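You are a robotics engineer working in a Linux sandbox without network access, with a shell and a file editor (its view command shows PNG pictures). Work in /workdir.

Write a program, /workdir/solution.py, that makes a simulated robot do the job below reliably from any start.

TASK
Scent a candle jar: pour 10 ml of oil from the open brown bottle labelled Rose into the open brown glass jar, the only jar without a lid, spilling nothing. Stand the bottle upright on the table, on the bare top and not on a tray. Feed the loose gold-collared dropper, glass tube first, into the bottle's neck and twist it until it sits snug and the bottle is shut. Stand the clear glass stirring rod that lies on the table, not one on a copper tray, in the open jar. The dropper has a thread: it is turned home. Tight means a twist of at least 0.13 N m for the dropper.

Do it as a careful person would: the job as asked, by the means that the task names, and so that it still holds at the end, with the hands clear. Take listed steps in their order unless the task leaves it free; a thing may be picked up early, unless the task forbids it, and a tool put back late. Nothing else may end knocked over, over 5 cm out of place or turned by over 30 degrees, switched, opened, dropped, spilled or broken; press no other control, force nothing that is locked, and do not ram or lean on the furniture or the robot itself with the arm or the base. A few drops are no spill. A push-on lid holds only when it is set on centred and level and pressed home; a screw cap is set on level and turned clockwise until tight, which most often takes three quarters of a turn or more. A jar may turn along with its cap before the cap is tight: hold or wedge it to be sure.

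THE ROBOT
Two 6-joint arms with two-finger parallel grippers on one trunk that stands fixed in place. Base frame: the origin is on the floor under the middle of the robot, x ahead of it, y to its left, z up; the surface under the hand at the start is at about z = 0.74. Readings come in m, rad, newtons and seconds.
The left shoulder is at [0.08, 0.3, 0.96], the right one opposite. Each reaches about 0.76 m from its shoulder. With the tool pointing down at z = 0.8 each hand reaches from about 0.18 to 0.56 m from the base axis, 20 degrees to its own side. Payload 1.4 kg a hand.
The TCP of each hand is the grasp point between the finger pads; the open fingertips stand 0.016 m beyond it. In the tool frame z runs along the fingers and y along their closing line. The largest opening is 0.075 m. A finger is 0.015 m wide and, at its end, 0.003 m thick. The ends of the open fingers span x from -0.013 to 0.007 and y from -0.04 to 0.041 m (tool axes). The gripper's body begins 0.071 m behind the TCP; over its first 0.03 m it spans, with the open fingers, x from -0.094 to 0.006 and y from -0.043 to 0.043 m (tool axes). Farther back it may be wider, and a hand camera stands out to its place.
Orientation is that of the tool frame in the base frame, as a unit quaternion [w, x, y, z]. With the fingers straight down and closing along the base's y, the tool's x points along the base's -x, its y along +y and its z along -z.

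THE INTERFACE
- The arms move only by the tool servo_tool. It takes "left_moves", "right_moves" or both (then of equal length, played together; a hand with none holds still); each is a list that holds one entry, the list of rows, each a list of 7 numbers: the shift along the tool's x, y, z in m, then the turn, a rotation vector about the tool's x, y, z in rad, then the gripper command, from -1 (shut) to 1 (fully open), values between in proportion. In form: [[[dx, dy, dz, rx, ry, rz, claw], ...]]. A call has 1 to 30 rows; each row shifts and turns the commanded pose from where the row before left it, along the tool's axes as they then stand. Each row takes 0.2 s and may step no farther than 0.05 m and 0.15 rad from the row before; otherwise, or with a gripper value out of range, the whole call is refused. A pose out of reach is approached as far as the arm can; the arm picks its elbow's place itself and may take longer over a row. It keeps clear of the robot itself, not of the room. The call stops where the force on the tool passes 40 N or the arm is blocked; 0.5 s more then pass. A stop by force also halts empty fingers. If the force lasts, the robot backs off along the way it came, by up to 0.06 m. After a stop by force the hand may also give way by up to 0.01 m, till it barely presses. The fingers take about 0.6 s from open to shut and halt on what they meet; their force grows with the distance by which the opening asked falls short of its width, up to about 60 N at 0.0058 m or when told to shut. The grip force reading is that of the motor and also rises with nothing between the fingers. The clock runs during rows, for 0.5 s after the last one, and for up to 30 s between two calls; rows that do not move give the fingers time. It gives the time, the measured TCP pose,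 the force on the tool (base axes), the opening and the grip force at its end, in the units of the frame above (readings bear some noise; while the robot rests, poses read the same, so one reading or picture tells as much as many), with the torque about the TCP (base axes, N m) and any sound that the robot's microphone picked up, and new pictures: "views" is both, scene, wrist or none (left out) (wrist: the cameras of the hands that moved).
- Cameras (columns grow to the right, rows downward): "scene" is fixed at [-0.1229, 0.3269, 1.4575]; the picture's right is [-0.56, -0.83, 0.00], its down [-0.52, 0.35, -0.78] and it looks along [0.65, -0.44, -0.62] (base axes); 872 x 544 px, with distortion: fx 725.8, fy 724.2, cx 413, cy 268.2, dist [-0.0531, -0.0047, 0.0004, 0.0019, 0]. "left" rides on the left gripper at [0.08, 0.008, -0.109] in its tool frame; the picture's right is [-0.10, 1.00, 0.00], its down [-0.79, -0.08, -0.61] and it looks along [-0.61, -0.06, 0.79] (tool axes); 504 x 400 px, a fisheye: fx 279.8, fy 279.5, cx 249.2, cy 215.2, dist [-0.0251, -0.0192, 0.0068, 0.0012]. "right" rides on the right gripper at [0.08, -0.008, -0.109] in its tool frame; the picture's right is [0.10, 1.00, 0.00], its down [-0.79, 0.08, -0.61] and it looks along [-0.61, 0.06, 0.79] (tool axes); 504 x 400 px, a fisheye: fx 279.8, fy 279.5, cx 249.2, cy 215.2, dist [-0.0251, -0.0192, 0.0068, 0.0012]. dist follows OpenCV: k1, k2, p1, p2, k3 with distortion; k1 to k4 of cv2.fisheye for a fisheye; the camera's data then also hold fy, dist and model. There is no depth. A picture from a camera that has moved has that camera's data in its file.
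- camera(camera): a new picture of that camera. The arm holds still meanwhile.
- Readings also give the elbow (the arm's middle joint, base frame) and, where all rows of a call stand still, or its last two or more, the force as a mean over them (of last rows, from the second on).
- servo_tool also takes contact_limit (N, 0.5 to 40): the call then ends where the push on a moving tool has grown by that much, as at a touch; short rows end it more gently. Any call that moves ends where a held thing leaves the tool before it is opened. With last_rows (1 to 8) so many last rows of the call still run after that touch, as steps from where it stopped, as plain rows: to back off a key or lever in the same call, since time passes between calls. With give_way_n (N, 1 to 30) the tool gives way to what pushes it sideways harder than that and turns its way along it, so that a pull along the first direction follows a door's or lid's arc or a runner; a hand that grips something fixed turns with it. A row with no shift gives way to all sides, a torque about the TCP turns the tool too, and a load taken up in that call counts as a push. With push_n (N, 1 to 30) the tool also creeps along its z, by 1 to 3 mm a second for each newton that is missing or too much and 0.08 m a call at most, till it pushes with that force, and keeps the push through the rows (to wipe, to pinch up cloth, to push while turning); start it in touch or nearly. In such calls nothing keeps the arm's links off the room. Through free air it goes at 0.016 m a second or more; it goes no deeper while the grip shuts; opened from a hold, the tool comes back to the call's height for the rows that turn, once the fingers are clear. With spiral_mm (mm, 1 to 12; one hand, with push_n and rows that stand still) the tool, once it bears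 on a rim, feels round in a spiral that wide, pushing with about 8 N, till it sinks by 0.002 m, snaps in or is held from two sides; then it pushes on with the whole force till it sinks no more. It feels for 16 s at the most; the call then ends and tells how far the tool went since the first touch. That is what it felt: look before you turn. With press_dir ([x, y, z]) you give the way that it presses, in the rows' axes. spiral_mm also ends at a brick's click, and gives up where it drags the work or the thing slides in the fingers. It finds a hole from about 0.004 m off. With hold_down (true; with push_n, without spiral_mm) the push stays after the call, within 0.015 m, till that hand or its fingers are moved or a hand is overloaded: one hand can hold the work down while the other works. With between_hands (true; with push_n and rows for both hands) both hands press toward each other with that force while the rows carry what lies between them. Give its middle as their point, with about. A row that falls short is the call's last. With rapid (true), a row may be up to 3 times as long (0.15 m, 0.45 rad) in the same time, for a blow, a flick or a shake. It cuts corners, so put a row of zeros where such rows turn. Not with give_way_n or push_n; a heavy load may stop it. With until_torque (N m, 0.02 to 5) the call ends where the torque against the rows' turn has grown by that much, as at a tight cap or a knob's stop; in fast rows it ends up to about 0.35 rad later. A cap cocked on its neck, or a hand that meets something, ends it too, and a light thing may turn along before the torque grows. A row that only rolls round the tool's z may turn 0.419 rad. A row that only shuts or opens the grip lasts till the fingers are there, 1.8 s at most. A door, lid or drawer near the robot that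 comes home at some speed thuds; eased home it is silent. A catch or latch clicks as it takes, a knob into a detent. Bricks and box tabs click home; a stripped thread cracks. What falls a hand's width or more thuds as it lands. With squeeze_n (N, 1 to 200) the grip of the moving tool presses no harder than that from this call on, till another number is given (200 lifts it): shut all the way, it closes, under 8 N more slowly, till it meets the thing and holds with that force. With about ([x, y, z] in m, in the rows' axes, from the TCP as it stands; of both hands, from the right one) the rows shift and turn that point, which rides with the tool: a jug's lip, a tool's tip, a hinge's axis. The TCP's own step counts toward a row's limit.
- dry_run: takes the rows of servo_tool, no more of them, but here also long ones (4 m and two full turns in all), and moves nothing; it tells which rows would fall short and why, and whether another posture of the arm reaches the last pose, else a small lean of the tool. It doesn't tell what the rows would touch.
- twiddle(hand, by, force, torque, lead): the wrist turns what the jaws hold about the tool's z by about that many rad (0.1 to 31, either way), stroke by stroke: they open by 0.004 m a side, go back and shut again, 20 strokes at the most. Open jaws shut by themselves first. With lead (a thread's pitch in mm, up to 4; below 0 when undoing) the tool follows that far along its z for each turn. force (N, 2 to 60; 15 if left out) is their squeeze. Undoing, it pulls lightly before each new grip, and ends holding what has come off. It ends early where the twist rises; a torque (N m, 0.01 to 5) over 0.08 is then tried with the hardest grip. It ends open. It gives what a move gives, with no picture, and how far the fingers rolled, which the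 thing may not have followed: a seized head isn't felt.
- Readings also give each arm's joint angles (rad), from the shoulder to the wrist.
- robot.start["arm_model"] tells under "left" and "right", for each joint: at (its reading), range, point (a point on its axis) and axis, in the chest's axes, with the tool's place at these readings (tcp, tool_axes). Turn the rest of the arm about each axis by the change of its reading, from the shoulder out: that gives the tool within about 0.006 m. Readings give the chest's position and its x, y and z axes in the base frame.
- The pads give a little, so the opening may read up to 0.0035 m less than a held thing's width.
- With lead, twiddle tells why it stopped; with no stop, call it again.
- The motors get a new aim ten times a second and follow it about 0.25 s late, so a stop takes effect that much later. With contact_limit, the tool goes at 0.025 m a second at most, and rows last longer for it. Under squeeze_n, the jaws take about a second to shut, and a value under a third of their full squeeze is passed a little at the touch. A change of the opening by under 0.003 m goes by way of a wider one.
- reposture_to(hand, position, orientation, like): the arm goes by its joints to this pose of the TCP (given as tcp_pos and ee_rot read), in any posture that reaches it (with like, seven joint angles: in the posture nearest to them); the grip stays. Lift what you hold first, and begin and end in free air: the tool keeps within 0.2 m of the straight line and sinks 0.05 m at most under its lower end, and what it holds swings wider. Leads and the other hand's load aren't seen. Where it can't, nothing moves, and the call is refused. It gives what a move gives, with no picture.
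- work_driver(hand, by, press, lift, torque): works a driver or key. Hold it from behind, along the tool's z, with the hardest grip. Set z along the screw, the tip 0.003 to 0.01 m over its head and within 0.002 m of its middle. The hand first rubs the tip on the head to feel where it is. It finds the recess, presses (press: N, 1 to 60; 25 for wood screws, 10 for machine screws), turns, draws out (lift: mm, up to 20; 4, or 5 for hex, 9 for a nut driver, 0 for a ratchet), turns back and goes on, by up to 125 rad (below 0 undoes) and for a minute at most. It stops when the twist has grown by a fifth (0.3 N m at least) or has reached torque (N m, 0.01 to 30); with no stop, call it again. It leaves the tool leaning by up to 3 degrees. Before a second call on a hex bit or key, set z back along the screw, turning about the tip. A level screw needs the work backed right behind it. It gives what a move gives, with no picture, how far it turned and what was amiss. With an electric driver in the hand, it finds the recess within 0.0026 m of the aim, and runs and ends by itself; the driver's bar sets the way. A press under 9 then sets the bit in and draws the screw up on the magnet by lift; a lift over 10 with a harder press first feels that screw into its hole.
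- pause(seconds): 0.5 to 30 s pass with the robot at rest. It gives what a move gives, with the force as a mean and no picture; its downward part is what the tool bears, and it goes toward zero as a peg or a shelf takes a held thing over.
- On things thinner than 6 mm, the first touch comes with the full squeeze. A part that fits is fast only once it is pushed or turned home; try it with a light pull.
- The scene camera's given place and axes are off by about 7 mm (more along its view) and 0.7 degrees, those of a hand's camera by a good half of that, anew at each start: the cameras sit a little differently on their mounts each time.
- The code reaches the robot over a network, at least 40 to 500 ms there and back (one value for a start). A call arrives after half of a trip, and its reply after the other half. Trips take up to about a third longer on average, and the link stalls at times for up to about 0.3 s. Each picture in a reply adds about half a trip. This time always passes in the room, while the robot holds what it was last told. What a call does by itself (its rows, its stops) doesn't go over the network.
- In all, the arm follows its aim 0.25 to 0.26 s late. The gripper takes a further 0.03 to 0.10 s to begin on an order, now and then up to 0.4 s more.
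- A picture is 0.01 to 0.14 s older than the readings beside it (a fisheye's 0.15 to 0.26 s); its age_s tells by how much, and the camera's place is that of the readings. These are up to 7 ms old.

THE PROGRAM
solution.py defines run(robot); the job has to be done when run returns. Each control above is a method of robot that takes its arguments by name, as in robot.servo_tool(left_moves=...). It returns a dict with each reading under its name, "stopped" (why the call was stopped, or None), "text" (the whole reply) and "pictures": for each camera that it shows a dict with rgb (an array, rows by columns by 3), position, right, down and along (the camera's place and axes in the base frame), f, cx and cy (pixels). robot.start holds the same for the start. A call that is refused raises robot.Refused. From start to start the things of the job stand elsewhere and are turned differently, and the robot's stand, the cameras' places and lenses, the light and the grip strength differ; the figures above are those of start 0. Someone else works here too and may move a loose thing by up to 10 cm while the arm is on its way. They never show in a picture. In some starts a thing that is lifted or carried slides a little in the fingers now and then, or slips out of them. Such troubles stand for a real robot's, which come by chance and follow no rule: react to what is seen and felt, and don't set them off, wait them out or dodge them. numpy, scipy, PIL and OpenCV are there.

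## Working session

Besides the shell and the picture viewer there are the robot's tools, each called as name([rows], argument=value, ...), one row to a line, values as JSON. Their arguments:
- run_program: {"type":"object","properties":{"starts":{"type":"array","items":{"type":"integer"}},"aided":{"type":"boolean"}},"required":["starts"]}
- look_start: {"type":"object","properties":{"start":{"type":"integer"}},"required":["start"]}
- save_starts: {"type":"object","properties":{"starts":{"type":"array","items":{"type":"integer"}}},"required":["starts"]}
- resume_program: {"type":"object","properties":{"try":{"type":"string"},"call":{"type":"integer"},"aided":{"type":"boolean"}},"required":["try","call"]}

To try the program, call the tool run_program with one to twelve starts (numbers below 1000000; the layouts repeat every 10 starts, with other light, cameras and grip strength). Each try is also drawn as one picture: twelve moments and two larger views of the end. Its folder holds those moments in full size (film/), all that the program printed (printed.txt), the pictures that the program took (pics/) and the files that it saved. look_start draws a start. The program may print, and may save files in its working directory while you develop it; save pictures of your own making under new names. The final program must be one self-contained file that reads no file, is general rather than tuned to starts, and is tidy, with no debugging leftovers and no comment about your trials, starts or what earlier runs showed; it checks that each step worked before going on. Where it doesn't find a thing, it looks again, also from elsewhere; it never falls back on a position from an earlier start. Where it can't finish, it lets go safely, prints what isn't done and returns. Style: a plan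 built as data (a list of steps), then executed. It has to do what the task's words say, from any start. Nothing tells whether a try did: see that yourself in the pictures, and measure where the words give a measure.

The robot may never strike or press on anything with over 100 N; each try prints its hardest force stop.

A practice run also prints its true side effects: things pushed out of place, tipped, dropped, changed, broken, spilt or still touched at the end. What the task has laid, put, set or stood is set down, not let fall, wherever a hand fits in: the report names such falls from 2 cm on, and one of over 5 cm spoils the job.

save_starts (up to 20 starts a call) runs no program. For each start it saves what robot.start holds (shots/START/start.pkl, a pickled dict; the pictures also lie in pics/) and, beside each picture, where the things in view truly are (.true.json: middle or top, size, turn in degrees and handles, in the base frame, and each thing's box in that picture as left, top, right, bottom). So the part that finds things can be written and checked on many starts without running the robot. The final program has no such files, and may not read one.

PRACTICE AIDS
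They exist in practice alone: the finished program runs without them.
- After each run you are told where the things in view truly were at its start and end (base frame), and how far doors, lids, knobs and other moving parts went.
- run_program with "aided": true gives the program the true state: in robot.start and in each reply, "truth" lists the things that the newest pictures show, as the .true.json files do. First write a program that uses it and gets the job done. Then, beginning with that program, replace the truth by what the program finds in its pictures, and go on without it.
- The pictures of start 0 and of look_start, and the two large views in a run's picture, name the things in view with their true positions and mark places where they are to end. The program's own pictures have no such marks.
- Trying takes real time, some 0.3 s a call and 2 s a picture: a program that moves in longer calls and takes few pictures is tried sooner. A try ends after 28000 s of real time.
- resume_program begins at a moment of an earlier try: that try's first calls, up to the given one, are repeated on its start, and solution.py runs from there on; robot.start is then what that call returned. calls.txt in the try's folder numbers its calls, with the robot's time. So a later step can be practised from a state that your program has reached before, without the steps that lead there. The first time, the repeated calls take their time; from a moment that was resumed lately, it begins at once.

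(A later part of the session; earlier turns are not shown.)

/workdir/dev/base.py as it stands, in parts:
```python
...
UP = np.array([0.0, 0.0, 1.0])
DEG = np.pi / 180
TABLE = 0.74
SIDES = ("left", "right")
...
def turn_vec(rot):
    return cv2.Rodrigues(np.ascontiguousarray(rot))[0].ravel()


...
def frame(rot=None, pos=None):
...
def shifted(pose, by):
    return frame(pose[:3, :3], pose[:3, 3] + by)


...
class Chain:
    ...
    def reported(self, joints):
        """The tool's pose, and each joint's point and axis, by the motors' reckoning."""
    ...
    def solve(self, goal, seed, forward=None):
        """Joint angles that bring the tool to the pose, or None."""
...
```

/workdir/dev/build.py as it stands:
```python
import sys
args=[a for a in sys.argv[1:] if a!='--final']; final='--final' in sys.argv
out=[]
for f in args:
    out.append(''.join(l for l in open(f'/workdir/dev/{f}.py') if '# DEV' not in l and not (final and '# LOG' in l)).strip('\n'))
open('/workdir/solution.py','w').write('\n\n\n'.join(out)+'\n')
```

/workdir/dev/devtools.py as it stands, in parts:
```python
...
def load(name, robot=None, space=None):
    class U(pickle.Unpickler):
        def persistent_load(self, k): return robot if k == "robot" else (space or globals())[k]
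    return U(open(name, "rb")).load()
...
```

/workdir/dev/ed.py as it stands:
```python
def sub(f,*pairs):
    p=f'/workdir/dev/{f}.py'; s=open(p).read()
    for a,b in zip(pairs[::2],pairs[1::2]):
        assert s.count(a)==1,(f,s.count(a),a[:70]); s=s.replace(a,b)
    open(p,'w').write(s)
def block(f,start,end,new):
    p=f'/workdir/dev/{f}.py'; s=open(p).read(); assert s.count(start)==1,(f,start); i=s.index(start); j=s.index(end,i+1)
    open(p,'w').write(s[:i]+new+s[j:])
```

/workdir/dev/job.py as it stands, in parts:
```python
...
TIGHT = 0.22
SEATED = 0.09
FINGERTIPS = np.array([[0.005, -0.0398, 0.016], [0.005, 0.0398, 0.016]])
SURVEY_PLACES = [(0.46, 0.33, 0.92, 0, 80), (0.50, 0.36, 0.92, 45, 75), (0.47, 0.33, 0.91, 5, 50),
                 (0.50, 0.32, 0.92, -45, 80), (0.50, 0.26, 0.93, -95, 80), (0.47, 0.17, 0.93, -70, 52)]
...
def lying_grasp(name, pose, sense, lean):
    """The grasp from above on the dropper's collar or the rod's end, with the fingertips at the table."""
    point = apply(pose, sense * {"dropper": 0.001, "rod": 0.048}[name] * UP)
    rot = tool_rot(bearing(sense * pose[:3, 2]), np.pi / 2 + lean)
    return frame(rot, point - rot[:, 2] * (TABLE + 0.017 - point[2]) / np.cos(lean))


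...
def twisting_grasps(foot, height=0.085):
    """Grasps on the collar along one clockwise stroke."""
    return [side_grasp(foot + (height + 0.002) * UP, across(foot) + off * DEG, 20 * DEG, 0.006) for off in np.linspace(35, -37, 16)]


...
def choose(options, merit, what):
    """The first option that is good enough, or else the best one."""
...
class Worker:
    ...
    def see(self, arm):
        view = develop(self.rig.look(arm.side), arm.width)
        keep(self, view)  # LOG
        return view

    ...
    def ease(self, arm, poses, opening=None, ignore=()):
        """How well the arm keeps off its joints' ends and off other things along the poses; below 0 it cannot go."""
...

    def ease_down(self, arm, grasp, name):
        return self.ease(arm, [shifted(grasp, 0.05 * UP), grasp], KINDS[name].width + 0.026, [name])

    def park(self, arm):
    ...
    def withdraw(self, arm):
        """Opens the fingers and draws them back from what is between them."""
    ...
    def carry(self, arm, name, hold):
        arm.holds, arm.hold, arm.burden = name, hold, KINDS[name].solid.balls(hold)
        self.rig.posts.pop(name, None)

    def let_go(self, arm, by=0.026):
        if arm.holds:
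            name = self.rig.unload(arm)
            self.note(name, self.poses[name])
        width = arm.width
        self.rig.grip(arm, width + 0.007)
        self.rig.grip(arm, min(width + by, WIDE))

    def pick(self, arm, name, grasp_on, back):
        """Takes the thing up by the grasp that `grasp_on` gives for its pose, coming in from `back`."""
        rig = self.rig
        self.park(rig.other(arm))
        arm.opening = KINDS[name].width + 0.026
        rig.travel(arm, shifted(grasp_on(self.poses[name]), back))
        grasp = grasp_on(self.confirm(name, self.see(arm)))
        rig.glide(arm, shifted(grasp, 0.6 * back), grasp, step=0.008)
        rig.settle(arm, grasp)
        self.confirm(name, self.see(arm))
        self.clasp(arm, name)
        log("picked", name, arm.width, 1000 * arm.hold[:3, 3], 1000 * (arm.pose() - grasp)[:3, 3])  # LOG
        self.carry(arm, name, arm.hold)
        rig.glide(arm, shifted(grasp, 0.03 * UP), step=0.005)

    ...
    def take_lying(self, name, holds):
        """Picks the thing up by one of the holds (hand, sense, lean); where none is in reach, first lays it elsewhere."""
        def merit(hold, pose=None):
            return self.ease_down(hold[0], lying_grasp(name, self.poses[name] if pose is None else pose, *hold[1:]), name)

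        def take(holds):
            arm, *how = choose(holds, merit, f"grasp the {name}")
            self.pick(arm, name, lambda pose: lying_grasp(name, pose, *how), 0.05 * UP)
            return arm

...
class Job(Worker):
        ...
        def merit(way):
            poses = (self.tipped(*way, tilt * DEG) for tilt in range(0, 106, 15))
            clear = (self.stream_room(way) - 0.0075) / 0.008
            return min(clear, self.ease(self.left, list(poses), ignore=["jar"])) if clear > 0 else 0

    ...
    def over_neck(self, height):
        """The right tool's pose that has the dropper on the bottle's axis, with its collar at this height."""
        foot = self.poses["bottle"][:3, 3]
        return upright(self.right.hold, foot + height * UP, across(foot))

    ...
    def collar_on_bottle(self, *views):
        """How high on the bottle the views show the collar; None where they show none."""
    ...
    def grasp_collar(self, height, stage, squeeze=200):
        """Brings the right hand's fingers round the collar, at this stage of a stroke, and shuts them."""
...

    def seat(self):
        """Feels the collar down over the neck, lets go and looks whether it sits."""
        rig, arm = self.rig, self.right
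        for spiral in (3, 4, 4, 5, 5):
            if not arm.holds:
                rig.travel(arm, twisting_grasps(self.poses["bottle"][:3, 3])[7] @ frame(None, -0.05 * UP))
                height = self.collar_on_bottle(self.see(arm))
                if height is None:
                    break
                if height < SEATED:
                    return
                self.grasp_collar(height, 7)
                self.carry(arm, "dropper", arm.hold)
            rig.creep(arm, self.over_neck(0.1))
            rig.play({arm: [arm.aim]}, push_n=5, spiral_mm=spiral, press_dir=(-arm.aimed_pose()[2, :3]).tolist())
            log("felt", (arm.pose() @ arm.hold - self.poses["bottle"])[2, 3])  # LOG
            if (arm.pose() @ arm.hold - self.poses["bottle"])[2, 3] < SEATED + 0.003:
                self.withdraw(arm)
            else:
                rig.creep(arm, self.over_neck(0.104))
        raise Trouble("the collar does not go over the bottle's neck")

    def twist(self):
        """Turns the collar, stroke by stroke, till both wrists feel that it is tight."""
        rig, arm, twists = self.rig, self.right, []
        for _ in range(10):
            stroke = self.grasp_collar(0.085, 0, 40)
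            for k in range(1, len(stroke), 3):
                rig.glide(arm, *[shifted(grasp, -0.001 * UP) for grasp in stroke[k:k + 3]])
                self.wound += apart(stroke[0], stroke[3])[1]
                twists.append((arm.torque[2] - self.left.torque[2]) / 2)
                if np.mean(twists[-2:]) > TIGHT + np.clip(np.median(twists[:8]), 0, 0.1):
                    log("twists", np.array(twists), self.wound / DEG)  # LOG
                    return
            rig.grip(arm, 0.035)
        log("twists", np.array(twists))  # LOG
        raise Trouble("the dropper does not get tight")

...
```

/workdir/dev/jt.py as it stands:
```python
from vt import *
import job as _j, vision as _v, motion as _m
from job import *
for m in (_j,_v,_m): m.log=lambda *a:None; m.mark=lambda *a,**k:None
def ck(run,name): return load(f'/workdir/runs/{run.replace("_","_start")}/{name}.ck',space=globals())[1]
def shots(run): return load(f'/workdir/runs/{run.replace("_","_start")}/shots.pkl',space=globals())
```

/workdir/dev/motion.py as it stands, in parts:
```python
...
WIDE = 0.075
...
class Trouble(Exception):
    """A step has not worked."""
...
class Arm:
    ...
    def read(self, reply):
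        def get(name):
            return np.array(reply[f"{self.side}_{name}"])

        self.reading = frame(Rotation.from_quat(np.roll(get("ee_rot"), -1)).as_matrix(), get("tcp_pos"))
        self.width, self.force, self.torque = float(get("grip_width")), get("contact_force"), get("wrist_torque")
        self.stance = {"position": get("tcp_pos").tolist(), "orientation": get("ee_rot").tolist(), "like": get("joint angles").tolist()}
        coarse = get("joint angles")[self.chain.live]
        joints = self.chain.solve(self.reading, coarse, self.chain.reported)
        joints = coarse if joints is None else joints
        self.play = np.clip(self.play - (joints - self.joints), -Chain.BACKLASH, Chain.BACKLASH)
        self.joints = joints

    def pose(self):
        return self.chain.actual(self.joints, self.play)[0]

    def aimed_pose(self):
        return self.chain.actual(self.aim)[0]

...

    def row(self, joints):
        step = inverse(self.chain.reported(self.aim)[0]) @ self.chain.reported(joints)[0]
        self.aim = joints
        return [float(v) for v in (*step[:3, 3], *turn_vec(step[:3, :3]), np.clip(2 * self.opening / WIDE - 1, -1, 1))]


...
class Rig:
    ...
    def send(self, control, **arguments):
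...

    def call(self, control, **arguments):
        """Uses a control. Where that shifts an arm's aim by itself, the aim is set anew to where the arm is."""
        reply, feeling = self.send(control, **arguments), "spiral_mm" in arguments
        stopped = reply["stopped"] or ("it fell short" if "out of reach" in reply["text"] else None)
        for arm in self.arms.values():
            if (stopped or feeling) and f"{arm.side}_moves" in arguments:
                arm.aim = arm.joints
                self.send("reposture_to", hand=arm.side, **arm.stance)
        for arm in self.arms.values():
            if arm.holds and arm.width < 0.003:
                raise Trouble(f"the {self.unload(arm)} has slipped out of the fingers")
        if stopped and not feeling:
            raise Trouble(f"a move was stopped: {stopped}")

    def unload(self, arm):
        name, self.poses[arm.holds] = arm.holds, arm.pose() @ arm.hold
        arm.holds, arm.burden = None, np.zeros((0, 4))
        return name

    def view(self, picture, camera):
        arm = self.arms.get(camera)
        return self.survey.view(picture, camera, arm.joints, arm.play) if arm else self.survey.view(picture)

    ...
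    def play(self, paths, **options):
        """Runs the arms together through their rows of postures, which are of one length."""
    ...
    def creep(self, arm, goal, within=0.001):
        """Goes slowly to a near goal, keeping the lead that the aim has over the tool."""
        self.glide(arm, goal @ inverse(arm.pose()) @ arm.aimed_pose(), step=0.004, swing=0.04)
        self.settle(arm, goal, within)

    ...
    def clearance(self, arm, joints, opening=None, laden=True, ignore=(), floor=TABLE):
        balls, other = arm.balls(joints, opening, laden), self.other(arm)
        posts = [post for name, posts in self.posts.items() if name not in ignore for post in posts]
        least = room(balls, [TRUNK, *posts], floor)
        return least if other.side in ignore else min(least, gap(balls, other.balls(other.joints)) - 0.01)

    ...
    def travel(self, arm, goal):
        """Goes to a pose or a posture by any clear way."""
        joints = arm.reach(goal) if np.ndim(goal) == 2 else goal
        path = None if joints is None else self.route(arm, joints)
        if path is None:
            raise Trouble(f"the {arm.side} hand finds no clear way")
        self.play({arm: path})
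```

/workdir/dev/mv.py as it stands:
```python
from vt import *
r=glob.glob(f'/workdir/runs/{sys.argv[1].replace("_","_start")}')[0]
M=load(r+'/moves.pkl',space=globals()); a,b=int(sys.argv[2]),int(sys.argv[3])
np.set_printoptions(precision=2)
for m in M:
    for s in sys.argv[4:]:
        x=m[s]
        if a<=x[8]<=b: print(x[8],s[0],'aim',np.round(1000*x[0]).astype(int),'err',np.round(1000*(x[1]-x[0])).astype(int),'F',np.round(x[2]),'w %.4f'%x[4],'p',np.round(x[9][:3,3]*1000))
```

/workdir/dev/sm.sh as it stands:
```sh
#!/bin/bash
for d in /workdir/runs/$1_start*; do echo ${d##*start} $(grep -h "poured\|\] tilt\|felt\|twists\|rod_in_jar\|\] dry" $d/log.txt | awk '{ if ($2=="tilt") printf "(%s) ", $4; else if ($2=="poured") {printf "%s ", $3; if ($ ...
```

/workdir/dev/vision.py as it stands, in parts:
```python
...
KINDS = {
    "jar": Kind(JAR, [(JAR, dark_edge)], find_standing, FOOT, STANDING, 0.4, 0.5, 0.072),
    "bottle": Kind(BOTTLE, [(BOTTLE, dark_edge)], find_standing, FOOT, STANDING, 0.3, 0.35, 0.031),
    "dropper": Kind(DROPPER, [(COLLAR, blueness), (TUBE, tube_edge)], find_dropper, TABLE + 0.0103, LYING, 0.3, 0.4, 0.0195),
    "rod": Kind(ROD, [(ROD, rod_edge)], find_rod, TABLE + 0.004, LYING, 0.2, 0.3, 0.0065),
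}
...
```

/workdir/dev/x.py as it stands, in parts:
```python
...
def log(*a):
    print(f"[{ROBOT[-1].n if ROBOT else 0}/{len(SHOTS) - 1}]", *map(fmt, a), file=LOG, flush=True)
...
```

```bash
cd /workdir/dev; cp job.py job_v5.py; python3 - <<'E'
from ed import *
block('motion','    def call(self, control','    def unload(', '''    def call(self, control, **arguments):
        """Uses a control. Where that shifts an arm's aim by itself, the aim is set anew to where the arm is."""
        reply, feeling = self.send(control, **arguments), "spiral_mm" in arguments
        moved = [arm for arm in self.arms.values() if f"{arm.side}_moves" in arguments]
        astray = "out of reach" in reply.get("text", "") or any(np.max(abs(arm.joints - arm.aim)) > 0.15 for arm in moved)
        for arm in moved if reply["stopped"] or astray or feeling else ():
            if feeling and not reply["stopped"]:
                self.end_push(arm, arguments["press_dir"])
            arm.aim = arm.joints
            self.send("reposture_to", hand=arm.side, **arm.stance)
        for arm in self.arms.values():
            if arm.holds and arm.width < 0.003:
                raise Trouble(f"the {self.unload(arm)} has slipped out of the fingers")
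        if (reply["stopped"] or astray) and not feeling:
            raise Trouble(f"a move has ended early ({reply['stopped'] or 'the arm fell short'})")

    def end_push(self, arm, way):
        """A push stays on after its call; a move along it that stops at once, as at a touch, takes it off."""
        row = [*(0.002 * part for part in way), 0.0, 0.0, 0.0, arm.claw()]
        self.send("servo_tool", **{f"{arm.side}_moves": [[row] * 6]}, contact_limit=0.5)

''')
sub('motion','''    def row(self, joints):
''','''    def claw(self):
        return float(np.clip(2 * self.opening / WIDE - 1, -1, 1))

    def row(self, joints):
''','''*turn_vec(step[:3, :3]), np.clip(2 * self.opening / WIDE - 1, -1, 1))]''','''*turn_vec(step[:3, :3]), self.claw())]''')
block('job','    def seat(self):','    def twist(self):','''    def seat(self):
        """Feels the collar down over the neck, lets go and looks whether it sits."""
        rig, arm = self.rig, self.right
        for spiral in (3, 4, 4, 5, 5, 4, None):
            if not arm.holds:
                rig.travel(arm, twisting_grasps(self.poses["bottle"][:3, 3])[7] @ frame(None, -0.05 * UP))
                height = self.collar_on_bottle(self.see(arm))
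                if height is not None and height < SEATED:
                    return
                if height is not None and spiral:
                    self.grasp_collar(height, 7)
                    self.carry(arm, "dropper", arm.hold)
            if not (arm.holds and spiral):
                raise Trouble("the collar does not go over the bottle's neck")
            rig.creep(arm, self.over_neck(0.1))
            rig.play({arm: [arm.aim]}, push_n=5, spiral_mm=spiral, press_dir=(-arm.aimed_pose()[2, :3]).tolist())
            log("felt", (arm.pose() @ arm.hold - self.poses["bottle"])[2, 3])  # LOG
            if (arm.pose() @ arm.hold - self.poses["bottle"])[2, 3] < SEATED + 0.003:
                self.withdraw(arm)
            else:
                rig.creep(arm, self.over_neck(0.104))

''')
E
grep -n "choose\|TROUBLE\|locate dropper\|CHECKPOINT" /workdir/runs/024_start18/log.txt | cut -c1-200 | head -50; grep -n "felt\|collar\|note\|stopped\|tip" /workdir/runs/024_start17/log.txt | cut -c1-260
```

```text
8:[47/-1] locate dropper [[-1.     0.001 -0.003] [ 0.328  0.01   0.75 ]] 0.8868
11:[47/-1] CHECKPOINT survey
18:[53/1] choose grasp the bottle 1 -1.047
23:[67/4] CHECKPOINT take_bottle
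24:[67/4] choose tip the bottle over the jar 0.8595 (-1.183 -0.6981)
43:[102/9] CHECKPOINT pour
44:[102/9] choose stand the bottle on bare table 0.7077 ([0.35 0.12 0.74] -1.428)
47:[119/11] CHECKPOINT stand_bottle
48:[119/11] CHECKPOINT stand_bottle
50:[126/13] locate dropper [[-0.998  0.02  -0.053] [ 0.33   0.01   0.75 ]] 0.8942
51:[126/13] choose grasp the dropper 0 None
52:[126/13] TROUBLE there is no way to grasp the dropper
61:[135/15] CHECKPOINT stand_bottle
63:[141/17] locate dropper [[-0.998  0.021 -0.058] [ 0.33   0.01   0.75 ]] 0.9226
64:[141/17] choose grasp the dropper 0 None
65:[141/17] TROUBLE there is no way to grasp the dropper
74:[150/19] CHECKPOINT stand_bottle
76:[156/21] locate dropper [[-0.999  0.012 -0.034] [ 0.33   0.011  0.749]] 0.8782
77:[156/21] choose grasp the dropper 0.03404 (right -1 0.2618)
81:[166/23] choose lay the dropper down 0.7826 [[-0.229  0.973 -0.   ] [ 0.38  -0.09   0.75 ]]
83:[180/25] locate dropper [[-0.214  0.977 -0.019] [ 0.382 -0.091  0.751]] 0.9194
84:[180/25] choose grasp the dropper 0.8899 (right 1 0.3491)
103:[238/37] CHECKPOINT feed
104:[245/37] CHECKPOINT steady_bottle
109:[258/38] CHECKPOINT seat
111:[312/38] CHECKPOINT twist
114:[320/39] CHECKPOINT leave_bottle
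115:[320/39] choose reach the jar with the rod 0.85 (0.6177 0)
116:[320/39] choose reach the jar with the rod 0.85 (-0.486 0)
119:[327/41] choose grasp the rod 1 (right 1 0.2094)
123:[339/43] choose reach the jar with the rod 0.85 (0.6177 0)
134:[365/47] CHECKPOINT stand_rod
135:[366/47] CHECKPOINT clear_hands
24:[65/4] choose tip the bottle over the jar 1 (-1.09 -0.6981)
64:[164/21] tip [ -3.3 -12.6 127.1] TRUE [ -2.  -9. 197.] 5 134 B 0 -73
67:[177/23] tip [ 0.5 -0.9 93.3] TRUE [  0.  -1. 164.] 1 134 B 0 -73
70:[181/25] tip [ 1.1 -0.4 83.2] TRUE [  1.   0. 155.] 1 134 B 0 -73
73:[192/25]    note ['the right tool went since the first touch: [0.0004, -0.0012, -0.0012]']
74:[193/25] felt 0.09627
75:[204/25]    stopped stopped in row 3 (right hand): the arm was blocked; the commanded pose is now the measured one
76:[204/25]    note ['the right tool went since the first touch: [-0.0022, -0.0058, 0.0025]']
77:[205/25] felt 0.1009
78:[215/25]    note ['the right tool went since the first touch: [-0.0001, -0.0014, -0.0005]']
79:[216/25] felt 0.09682
80:[227/25]    stopped stopped in row 3 (right hand): the arm was blocked; the commanded pose is now the measured one
81:[227/25]    note ['the right tool went since the first touch: [-0.0018, -0.0049, 0.0027]']
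82:[228/25] felt 0.09909
83:[239/25]    stopped stopped in row 3 (right hand): it sank and bears again, or is held from two sides; the commanded pose is now the measured one
84:[239/25]    note ['the right tool went since the first touch: [0.0011, -0.0064, -0.0113]']
85:[240/25] felt 0.08612
86:[243/25] TROUBLE the collar does not go over the bottle's neck
93:[256/27] collar 0.0855 [ 0.088 -0.196 -0.47 ] TRUE [ 0.  0. 85.] 0 140 B 0 -73
94:[256/27] collar 0.085 [ 0.496  0.132 -0.22 ] TRUE [ 0.  0. 85.] 0 140 B 0 -73
98:[265/28] collar 0.0855 [-1.6  0.2 -1.9] TRUE [ 0. -1. 86.] 0 140 B 0 -74
103:[329/29] collar 0.082 [ 0.033  0.591 -0.787] TRUE [ 0.  0. 82.] 0 138 B 0 -75
```

```bash
cd /workdir/dev; cat > a24.py <<'E'
from jt import *
J=ck('024_18','stand_bottle')
np.set_printoptions(precision=3,suppress=True)
print({k:v[:3,3] for k,v in J.poses.items()}); print(J.right.chain.low,J.right.chain.high)
for arm in (J.right,J.left):
  for sense in (1,-1):
    for lean in (20,0,-15,15,-30):
        g=lying_grasp('dropper',J.poses['dropper'],sense,lean*DEG)
        q=arm.chain.solve(g,arm.chain.rest); q2=arm.chain.solve(shifted(g,0.05*UP),arm.chain.rest)
        print(arm.side,sense,lean,'%.2f'%J.ease_down(arm,g,'dropper'),q,q2, None if q is None else '%.4f'%J.rig.clearance(arm,q,0.0455,False,[*SIDES,'dropper'],TABLE-0.03))
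E
OMP_NUM_THREADS=1 python3 a24.py
```

```text
{'jar': array([0.544, 0.044, 0.741]), 'bottle': array([0.348, 0.122, 0.74 ]), 'dropper': array([0.33, 0.01, 0.75]), 'rod': array([ 0.319, -0.087,  0.744])}
[-2.583 -1.536  0.55  -1.536  0.035 -2.059] [3.019 2.059 3.054 1.536 3.107 2.059]
right 1 20 -1.00 [ 1.082  0.669  2.017  0.291  1.893 -2.063] [ 1.081  0.531  1.989  0.457  1.893 -2.064] 0.0040
right 1 0 -1.00 None None None
right 1 -15 -1.00 None None None
right 1 15 -1.00 [ 1.049  0.668  1.971  0.375  1.812 -2.085] [ 1.048  0.537  1.936  0.54   1.812 -2.086] 0.0039
right 1 -30 -1.00 None None None
right -1 20 0.03 [0.697 1.208 0.935 1.271 1.358 0.686] [0.696 1.127 0.892 1.396 1.358 0.685] 0.0044
right -1 0 0.00 [0.781 0.894 1.442 0.808 1.584 0.802] [0.78  0.803 1.39  0.95  1.584 0.801] 0.0040
right -1 -15 -0.01 [0.862 0.741 1.711 0.52  1.785 0.867] [0.861 0.639 1.659 0.675 1.785 0.866] 0.0039
right -1 15 0.02 [0.715 1.113 1.089 1.14  1.41  0.718] [0.714 1.03  1.043 1.269 1.41  0.717] 0.0043
right -1 -30 0.00 [0.956 0.651 1.925 0.251 2.011 0.911] [0.955 0.53  1.881 0.416 2.011 0.91 ] 0.0040
left 1 20 -1.00 None None None
left 1 0 -1.00 None None None
left 1 -15 -1.00 None None None
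left 1 15 -1.00 None None None
left 1 -30 -1.00 None None None
left -1 20 0.03 [0.684 1.141 1.064 1.204 1.392 0.632] [0.682 1.056 1.023 1.33  1.393 0.63 ] 0.0044
left -1 0 0.00 [0.762 0.835 1.543 0.742 1.598 0.746] [0.76  0.742 1.491 0.889 1.599 0.744] 0.0040
left -1 -15 -0.01 [0.84  0.679 1.814 0.441 1.786 0.81 ] [0.838 0.572 1.761 0.602 1.785 0.808] 0.0039
left -1 15 0.02 [0.701 1.051 1.203 1.077 1.439 0.664] [0.699 0.965 1.158 1.209 1.439 0.662] 0.0043
left -1 -30 0.00 [0.933 0.583 2.038 0.152 2.    0.853] [0.93  0.456 1.99  0.326 1.999 0.85 ] 0.0040
```

```bash
cd /workdir/dev; python3 - <<'E'
from ed import *
sub('job','''        return self.ease(arm, [shifted(grasp, 0.05 * UP), grasp], KINDS[name].width + 0.026, [name])
''','''        return self.ease(arm, [shifted(grasp, 0.05 * UP), grasp], KINDS[name].width + spare, [name])
''','def ease_down(self, arm, grasp, name):','def ease_down(self, arm, grasp, name, spare=SPARE):',
'''SEATED = 0.09
''','''SEATED = 0.09
SPARE = 0.026
''',
'def let_go(self, arm, by=0.026):','def let_go(self, arm):','min(width + by, WIDE)','min(width + SPARE, WIDE)',
'def pick(self, arm, name, grasp_on, back):','def pick(self, arm, name, grasp_on, back, spare=SPARE):',
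'arm.opening = KINDS[name].width + 0.026','arm.opening = KINDS[name].width + spare',
'''        def merit(hold, pose=None):
            return self.ease_down(hold[0], lying_grasp(name, self.poses[name] if pose is None else pose, *hold[1:]), name)

        def take(holds):
            arm, *how = choose(holds, merit, f"grasp the {name}")
            self.pick(arm, name, lambda pose: lying_grasp(name, pose, *how), 0.05 * UP)
''','''        def merit(hold, pose=None, spare=SPARE / 2):
            return self.ease_down(hold[0], lying_grasp(name, self.poses[name] if pose is None else pose, *hold[1:]), name, spare)

        def take(holds):
            arm, *how = hold = choose(holds, merit, f"grasp the {name}")
            spare = SPARE if merit(hold, spare=SPARE) >= min(merit(hold), 0.3) else SPARE / 2
            self.pick(arm, name, lambda pose: lying_grasp(name, pose, *how), 0.05 * UP, spare)
''')
E
./sm.sh 024; python3 mv.py 024_10 343 356 right; python3 build.py base survey motion vision job devtools x e7
```

```text
10 0 of 21.36 d15/0.74 (91.31) 7.897 d15/0.70 (92.59) 8.137 d15/0.62 (93.28) 10.29 felt 0.08608 tw 0.385] 403.2 rod_in_jar 0.04816
11 0 of 20.52 d13/0.60 (91.76) 6.461 d12/0.73 (94.03) 7.299 d13/0.69 (95.53) 8.256 d11/0.71 (96.33) 10.77 felt 0.08381
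12 0 of 21 d16/0.66 (91.4) 7.419 d16/0.72 (93.09) 10.17 felt 0.0851 tw 0.245] 388.8 rod_in_jar 0.04628
13 0 of 21.12 d12/0.83 (91.17) 7.179 d13/0.89 (92.69) 9.333 d10/0.86 (93.14) 9.573 felt 0.08606 tw 0.435] 374.4 rod_in_jar 0.04131
14 0 of 21.24 d13/0.79 (90.86) 7.179 d13/0.74 (92.65) 9.573 felt 0.08752 tw ] 417.6 rod_in_jar 0.0389
15 0 of 21.12 d16/0.68 (91.28) 6.94 d15/0.71 (93.1) 9.932 felt 0.09463 felt 0.08224 tw ] 403.2 rod_in_jar 0.0418
16 0 of 21.36 d14/0.67 (91.08) 6.94 d14/0.62 (92.38) 7.538 d13/0.83 (93.83) 10.29 felt 0.08742 tw 0.505] 417.6 rod_in_jar 0.03832
17 0 of 21 d17/0.62 (91.31) 6.94 d16/0.67 (93.11) 9.573 felt 0.09627 felt 0.1009 felt 0.09682 felt 0.09909 felt 0.08612 tw ] 374.4 rod_in_jar 0.04141
18 0 of 21.24 d14/0.60 (91.22) 7.06 d14/0.65 (93.06) 9.573 felt 0.08498 tw ] 403.2 rod_in_jar 0.04199
19 0 of 18.25 d7/0.84 (93.19) 4.188 d7/0.74 (96.29) 8.256 d8/0.70 (96.98) 9.333 d8/0.80 (97.31) 9.573 felt 0.08649 tw 0.305] 388.8 rod_in_jar 0.04055
343 r aim [ 400  814 1104  731  918 -868] err [  1  45 -91  50   7  -3] F [-6. -2. -1.] w 0.0751 p [536. -13. 903.]
346 r aim [ 400  814 1104  731  918 -868] err [  1  45 -92  50   7  -3] F [-6. -2. -2.] w 0.0751 p [536. -13. 903.]
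347 r aim [ 400  814 1104  731  918 -868] err [  1  46 -94  51   7  -3] F [-6. -1. -1.] w 0.0751 p [536. -13. 903.]
348 r aim [ 400  814 1104  731  918 -868] err [  1  46 -94  51   7  -3] F [-6. -2. -0.] w 0.0751 p [536. -13. 903.]
349 r aim [ 400  814 1104  731  918 -868] err [  1  46 -94  51   7  -3] F [-5. -2. -1.] w 0.0751 p [536. -13. 903.]
350 r aim [ 400  814 1104  731  918 -868] err [  1  48 -97  53   7  -4] F [-4. -2.  0.] w 0.0751 p [536. -13. 903.]
351 r aim [ 400  814 1104  731  918 -868] err [  1  45 -91  47   5  -2] F [-6. -3. -0.] w 0.0751 p [536. -13. 903.]
352 r aim [ 400  814 1104  731  918 -868] err [  1  45 -91  47   5  -2] F [-4. -1. -0.] w 0.0751 p [536. -13. 903.]
353 r aim [ 400  814 1104  731  918 -868] err [  1  45 -91  47   5  -1] F [-5. -2. -1.] w 0.0751 p [536. -13. 903.]
354 r aim [-462   10 1999  958 1566  -25] err [ 36  28 -36  10   4  22] F [ 5. -0.  0.] w 0.0751 p [ 311. -410.  932.]
355 r aim [-462   10 1999  958 1566  -25] err [ 36  28 -35   9   4  24] F [ 3. -1.  0.] w 0.0751 p [ 311. -410.  932.]
356 r aim [-462   10 1999  958 1566  -25] err [ 36  28 -35   9   4  24] F [ 3. -1.  1.] w 0.0751 p [ 311. -410.  932.]
```

```bash
cd /workdir/dev; grep -n "stopped\|note\|CHECK\|refus" ../runs/024_start10/log.txt | cut -c1-200; python3 mv.py 024_10 120 342 right | awk 'NR%9==0' | cut -c1-130
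```

```text
11:[47/-1] CHECKPOINT survey
41:[88/11] CHECKPOINT take_bottle
68:[134/18] CHECKPOINT pour
72:[150/20] CHECKPOINT stand_bottle
73:[150/20] CHECKPOINT stand_bottle
96:[230/34] CHECKPOINT feed
97:[236/34] CHECKPOINT steady_bottle
98:[242/34]    stopped stopped in row 3 (right hand): it sank and bears again, or is held from two sides; the commanded pose is now the measured one
99:[242/34]    note ['the right tool went since the first touch: [-0.0016, -0.0054, -0.0126]']
102:[249/35] CHECKPOINT seat
104:[312/35] CHECKPOINT twist
107:[320/36] CHECKPOINT leave_bottle
127:[360/44] CHECKPOINT stand_rod
128:[361/44] CHECKPOINT clear_hands
130 r aim [-462   10 1999  958 1566  -25] err [ 2  2 -3  3  3 -2] F [-0.  0.  1.] w 0.0751 p [ 300. -416.  931.]
141 r aim [-462   10 1999  958 1566  -25] err [ 1  1 -3  3  3 -2] F [ 0. -0.  1.] w 0.0751 p [ 300. -416.  931.]
151 r aim [-462   10 1999  958 1566  -25] err [ 1  1 -3  3  3 -2] F [ 0.  0. -0.] w 0.0751 p [ 300. -416.  931.]
163 r aim [ 917  892 1454  649 1759  876] err [  6 -22   7  -7   2   6] F [-3. -4.  2.] w 0.0459 p [328.  67. 758.]
173 r aim [ 1045  1085  1040  1026  1293 -1612] err [  0 -14   4   7  -1   1] F [-0. -1. -0.] w 0.0200 p [301. 128. 762.]
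182 r aim [1040  878  861 1200 1459 -463] err [ 2  7 14 -5 -4 -5] F [-3. -6. -2.] w 0.0751 p [297. 120. 892.]
194 r aim [ 830 1223  929 1078 1212 1318] err [  2 -25  12  -3 -12  -3] F [-4. -4.  2.] w 0.0459 p [304. 124. 758.]
206 r aim [ 985  661 1636 -411 1348  -92] err [-3  7 -1 10 -2 -4] F [ 2.  4. -1.] w 0.0192 p [367. 233. 924.]
215 r aim [ 977  705 1641 -430 1344  -90] err [  3 -12  -8  11   0   1] F [1. 0. 1.] w 0.0192 p [367. 235. 915.]
228 r aim [ 989  847 1652 -567 1354  -96] err [ -2 -14   7  10  -4   0] F [-1. -3.  0.] w 0.0192 p [367. 235. 849.]
237 r aim [ 986  855 1648 -574 1351  -91] err [ -1 -20   8  10   1  -1] F [-2. -2.  1.] w 0.0192 p [367. 236. 850.]
246 r aim [  954   778  2011 -1007  1317   -86] err [ 3 15 -5 10  6  5] F [ 2.  4. -3.] w 0.0451 p [348. 188. 833.]
256 r aim [1026  881 1698 -672 1522  -29] err [ -2   7 -14   4 -18  -2] F [ 1.  2. -1.] w 0.0196 p [368. 236. 827.]
265 r aim [ 949  901 1651 -625 1215 -146] err [ -2   9 -15   4 -24  -3] F [ 2.  2. -1.] w 0.0204 p [369. 235. 826.]
274 r aim [ 832 1037 1325 -234  656 -483] err [  3   3 -21  26  -1  -8] F [-2. -2.  1.] w 0.0352 p [370. 232. 825.]
283 r aim [ 832 1037 1316 -218  654 -487] err [  5   3 -28  11   8   3] F [2. 3. 0.] w 0.0352 p [373. 236. 830.]
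292 r aim [1169  930 1563 -511 2124  221] err [ -2  -2  -8  14 -25 -22] F [-0.  0.  1.] w 0.0352 p [366. 237. 827.]
301 r aim [1102  894 1663 -632 1829   87] err [ -4   5 -15  16 -25 -18] F [-3. -5.  2.] w 0.0192 p [368. 238. 825.]
310 r aim [ 887  957 1513 -479  925 -285] err [-11  23 -53  41 -62 -23] F [2. 0. 1.] w 0.0204 p [373. 237. 828.]
319 r aim [1021  718 1944 -753 1518  -30] err [ -4  29 -40  34  -6  -7] F [ 1.  4. -1.] w 0.0455 p [348. 198. 835.]
332 r aim [-462   10 1999  958 1566  -25] err [ 27  32 -39  12  12  21] F [ 3. -1. -0.] w 0.0751 p [ 310. -413.  932.]
342 r aim [ 400  814 1104  731  918 -868] err [ -1  44 -91  51   7  -4] F [-13.  -4.  -2.] w 0.0751 p [536. -14. 903.]
```

```bash
cd /workdir/dev; cat > a25.py <<'E'
from vt import *
for r in sorted(glob.glob(f'/workdir/runs/{sys.argv[1]}_start*')):
    M=load(r+'/moves.pkl',space=globals()); m=M[-1]
    print(r[-11:],*[np.round(1000*(m[s][1]-m[s][0])).astype(int) for s in SIDES], [int(1000*max(np.abs(m[s][1]-m[s][0]).max() for m in M)) for s in SIDES])
E
python3 a25.py 024; python3 mv.py 024_10 249 319 right | cut -c1-130 | awk 'NR%2==0'
```

```text
024_start10 [14 14 -7  2 17  5] [ 35  27 -33   9   4  23] [32, 306]
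024_start11 [  5  30 -23  11  -9   8] [ 144   54 -248  230  217   80] [34, 401]
024_start12 [10  9 -4  3 11  1] [  8 -24  -8  21   9   2] [26, 325]
024_start13 [ 7  8 -2 -6 19 22] [  1 -12 -14  14  14   3] [28, 425]
024_start14 [16 12 -9  5 21 13] [ 4 -6 -2  6  6 -4] [27, 291]
024_start15 [17 10 -4  4 24 17] [ 4 -3  2 -2  4  0] [26, 653]
024_start16 [  7  19  -3 -17  15   0] [  8 -33  26  -3  10  12] [32, 334]
024_start17 [ 15   7 -10  -2  30  15] [ 3 -4  5 -9  9  6] [35, 486]
024_start18 [ -2  -9   7 -13  -4  -6] [ -7  23 -19  -2  -1 -14] [60, 402]
024_start19 [-1 -1  4 -7 11 13] [  7 -12  17   1   9   9] [34, 247]
251 r aim [ 838 1037 1300 -207  661 -486] err [  4 -11   3  -6   7   8] F [-5. -4.  1.] w 0.0352 p [369. 237. 834.]
253 r aim [ 833 1046 1297 -202  654 -492] err [  3 -11   2   1   6   4] F [-2. -2.  2.] w 0.0196 p [371. 233. 828.]
255 r aim [ 951  901 1651 -625 1216 -145] err [ -3   5  -8  -1 -23  -4] F [ 4.  2. -1.] w 0.0196 p [369. 234. 827.]
257 r aim [1102  890 1670 -636 1830   87] err [ -2  -3   5  -6 -18  -2] F [ 0. -1.  2.] w 0.0196 p [365. 235. 827.]
259 r aim [1170  929 1563 -510 2125  221] err [ -2  -9   9  -5 -17  -2] F [ 1. -0. -1.] w 0.0348 p [364. 236. 828.]
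261 r aim [ 831 1049 1296 -205  649 -488] err [  3 -11  -1   2   7   0] F [-4. -4.  2.] w 0.0348 p [372. 234. 829.]
263 r aim [ 831 1049 1299 -206  651 -488] err [ 1 -6 -8  4 -3 -1] F [-1.  0.  1.] w 0.0204 p [372. 233. 827.]
265 r aim [ 949  901 1651 -625 1215 -146] err [ -2   9 -15   4 -24  -3] F [ 2.  2. -1.] w 0.0204 p [369. 235. 826.]
267 r aim [1101  890 1670 -637 1828   86] err [ -2   1  -1  -4 -22  -5] F [-1. -4.  2.] w 0.0204 p [366. 236. 827.]
269 r aim [1169  929 1564 -511 2124  220] err [ -3  -9  10  -3 -31 -12] F [ 0.  0. -1.] w 0.0352 p [365. 236. 828.]
271 r aim [ 832 1043 1305 -207  651 -489] err [  4  -4 -21  21   7   0] F [0. 0. 1.] w 0.0352 p [372. 234. 830.]
273 r aim [ 832 1039 1329 -235  654 -486] err [  4   1 -23  26   2  -4] F [1. 1. 1.] w 0.0352 p [370. 232. 825.]
275 r aim [ 832 1037 1325 -234  656 -483] err [  3   3 -20  18   4  -3] F [2. 0. 0.] w 0.0192 p [371. 233. 826.]
277 r aim [ 950  901 1652 -625 1216 -146] err [ -6  15 -23  15 -37 -13] F [ 2.  0. -1.] w 0.0192 p [369. 234. 824.]
279 r aim [1102  890 1671 -637 1829   87] err [ -1   2  -4   7 -18 -10] F [-1. -3.  0.] w 0.0192 p [365. 235. 824.]
281 r aim [1170  929 1565 -511 2125  221] err [ -1  -3   1   9 -23 -16] F [-1. -0.  1.] w 0.0352 p [364. 236. 826.]
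283 r aim [ 832 1037 1316 -218  654 -487] err [  5   3 -28  11   8   3] F [2. 3. 0.] w 0.0352 p [373. 236. 830.]
285 r aim [ 831 1034 1325 -223  655 -487] err [  3   5 -31  28   2  -3] F [ 2.  3. -0.] w 0.0352 p [371. 233. 827.]
287 r aim [ 885  952 1523 -483  923 -286] err [ -6  17 -35  25 -39 -12] F [2. 1. 0.] w 0.0204 p [372. 235. 826.]
289 r aim [1024  882 1697 -671 1521  -29] err [ -2  12 -26  16 -23 -13] F [1. 1. 0.] w 0.0204 p [369. 238. 826.]
291 r aim [1169  930 1563 -511 2124  221] err [ -2  -1  -9  15 -23 -18] F [-3. -6.  1.] w 0.0204 p [366. 237. 827.]
293 r aim [ 838 1042 1291 -202  661 -486] err [  3   7 -29  14   2   3] F [-9. -8.  3.] w 0.0352 p [372. 240. 832.]
295 r aim [ 833 1032 1330 -226  659 -485] err [  3  17 -49  36  -1  -4] F [1. 2. 1.] w 0.0352 p [372. 235. 826.]
297 r aim [ 833 1027 1331 -236  660 -482] err [  3  20 -42  25   2  -2] F [1. 3. 1.] w 0.0196 p [373. 235. 826.]
299 r aim [ 951  905 1644 -621 1216 -146] err [ -3  14 -27  17 -27  -7] F [ 2.  2. -0.] w 0.0192 p [370. 237. 825.]
301 r aim [1102  894 1663 -632 1829   87] err [ -4   5 -15  16 -25 -18] F [-3. -5.  2.] w 0.0192 p [368. 238. 825.]
303 r aim [1169  933 1556 -507 2124  221] err [ -1   3 -17  24 -25 -28] F [-1. -1.  0.] w 0.0352 p [366. 239. 827.]
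305 r aim [ 835 1035 1322 -225  659 -484] err [  2  22 -58  40   0  -4] F [0. 3. 1.] w 0.0352 p [373. 237. 826.]
307 r aim [ 834 1016 1326 -240  661 -481] err [  2  37 -55  35   1  -5] F [ 1.  2. -1.] w 0.0352 p [374. 237. 827.]
309 r aim [ 834 1008 1326 -237  661 -480] err [  2  43 -51  30  -3  -4] F [ 2.  3. -0.] w 0.0204 p [374. 237. 828.]
311 r aim [ 951  906 1640 -619 1217 -145] err [ -8  21 -49  28 -58 -16] F [ 2.  1. -1.] w 0.0200 p [371. 241. 828.]
313 r aim [1026  886 1687 -666 1523  -29] err [ -5  20 -41  14 -22  -8] F [ 1.  2. -1.] w 0.0263 p [373. 242. 827.]
315 r aim [1021  718 1944 -753 1518  -30] err [ -5  31 -39  32  -7  -7] F [ 2.  3. -2.] w 0.0455 p [348. 198. 834.]
317 r aim [1021  718 1944 -753 1518  -30] err [ -4  30 -40  34  -7  -7] F [ 2.  3. -2.] w 0.0455 p [348. 198. 835.]
319 r aim [1021  718 1944 -753 1518  -30] err [ -4  29 -40  34  -6  -7] F [ 1.  4. -1.] w 0.0455 p [348. 198. 835.]
```

```bash
cd /workdir/dev; python3 - <<'E'
from ed import *
sub('motion','''        self.stance = {"position": get("tcp_pos").tolist(), "orientation": get("ee_rot").tolist(), "like": get("joint angles").tolist()}
        coarse = get("joint angles")[self.chain.live]
''','''        self.angles = get("joint angles")
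        coarse = self.angles[self.chain.live]
''','''            arm.aim = arm.joints
            self.send("reposture_to", hand=arm.side, **arm.stance)
''','''            self.set_aim(arm, arm.joints)
''','''    def end_push(self''','''    def set_aim(self, arm, joints):
        """Gives the aim outright, where rows give only steps from the last one."""
        arm.aim, pose = joints, arm.chain.reported(joints)[0]
        orientation = np.roll(Rotation.from_matrix(pose[:3, :3]).as_quat(), 1)
        self.send("reposture_to", hand=arm.side, position=pose[:3, 3].tolist(), orientation=orientation.tolist(), like=arm.angles.tolist())

    def end_push(self''','''            raise Trouble(f"the {arm.side} hand finds no clear way")
        self.play({arm: path})
''','''            raise Trouble(f"the {arm.side} hand finds no clear way")
        self.play({arm: path})
        if np.max(abs(arm.joints - arm.aim)) > 0.03:
            self.set_aim(arm, arm.aim)
''')
E
python3 build.py base survey motion vision job devtools x e7
```

```text
(no output)
```

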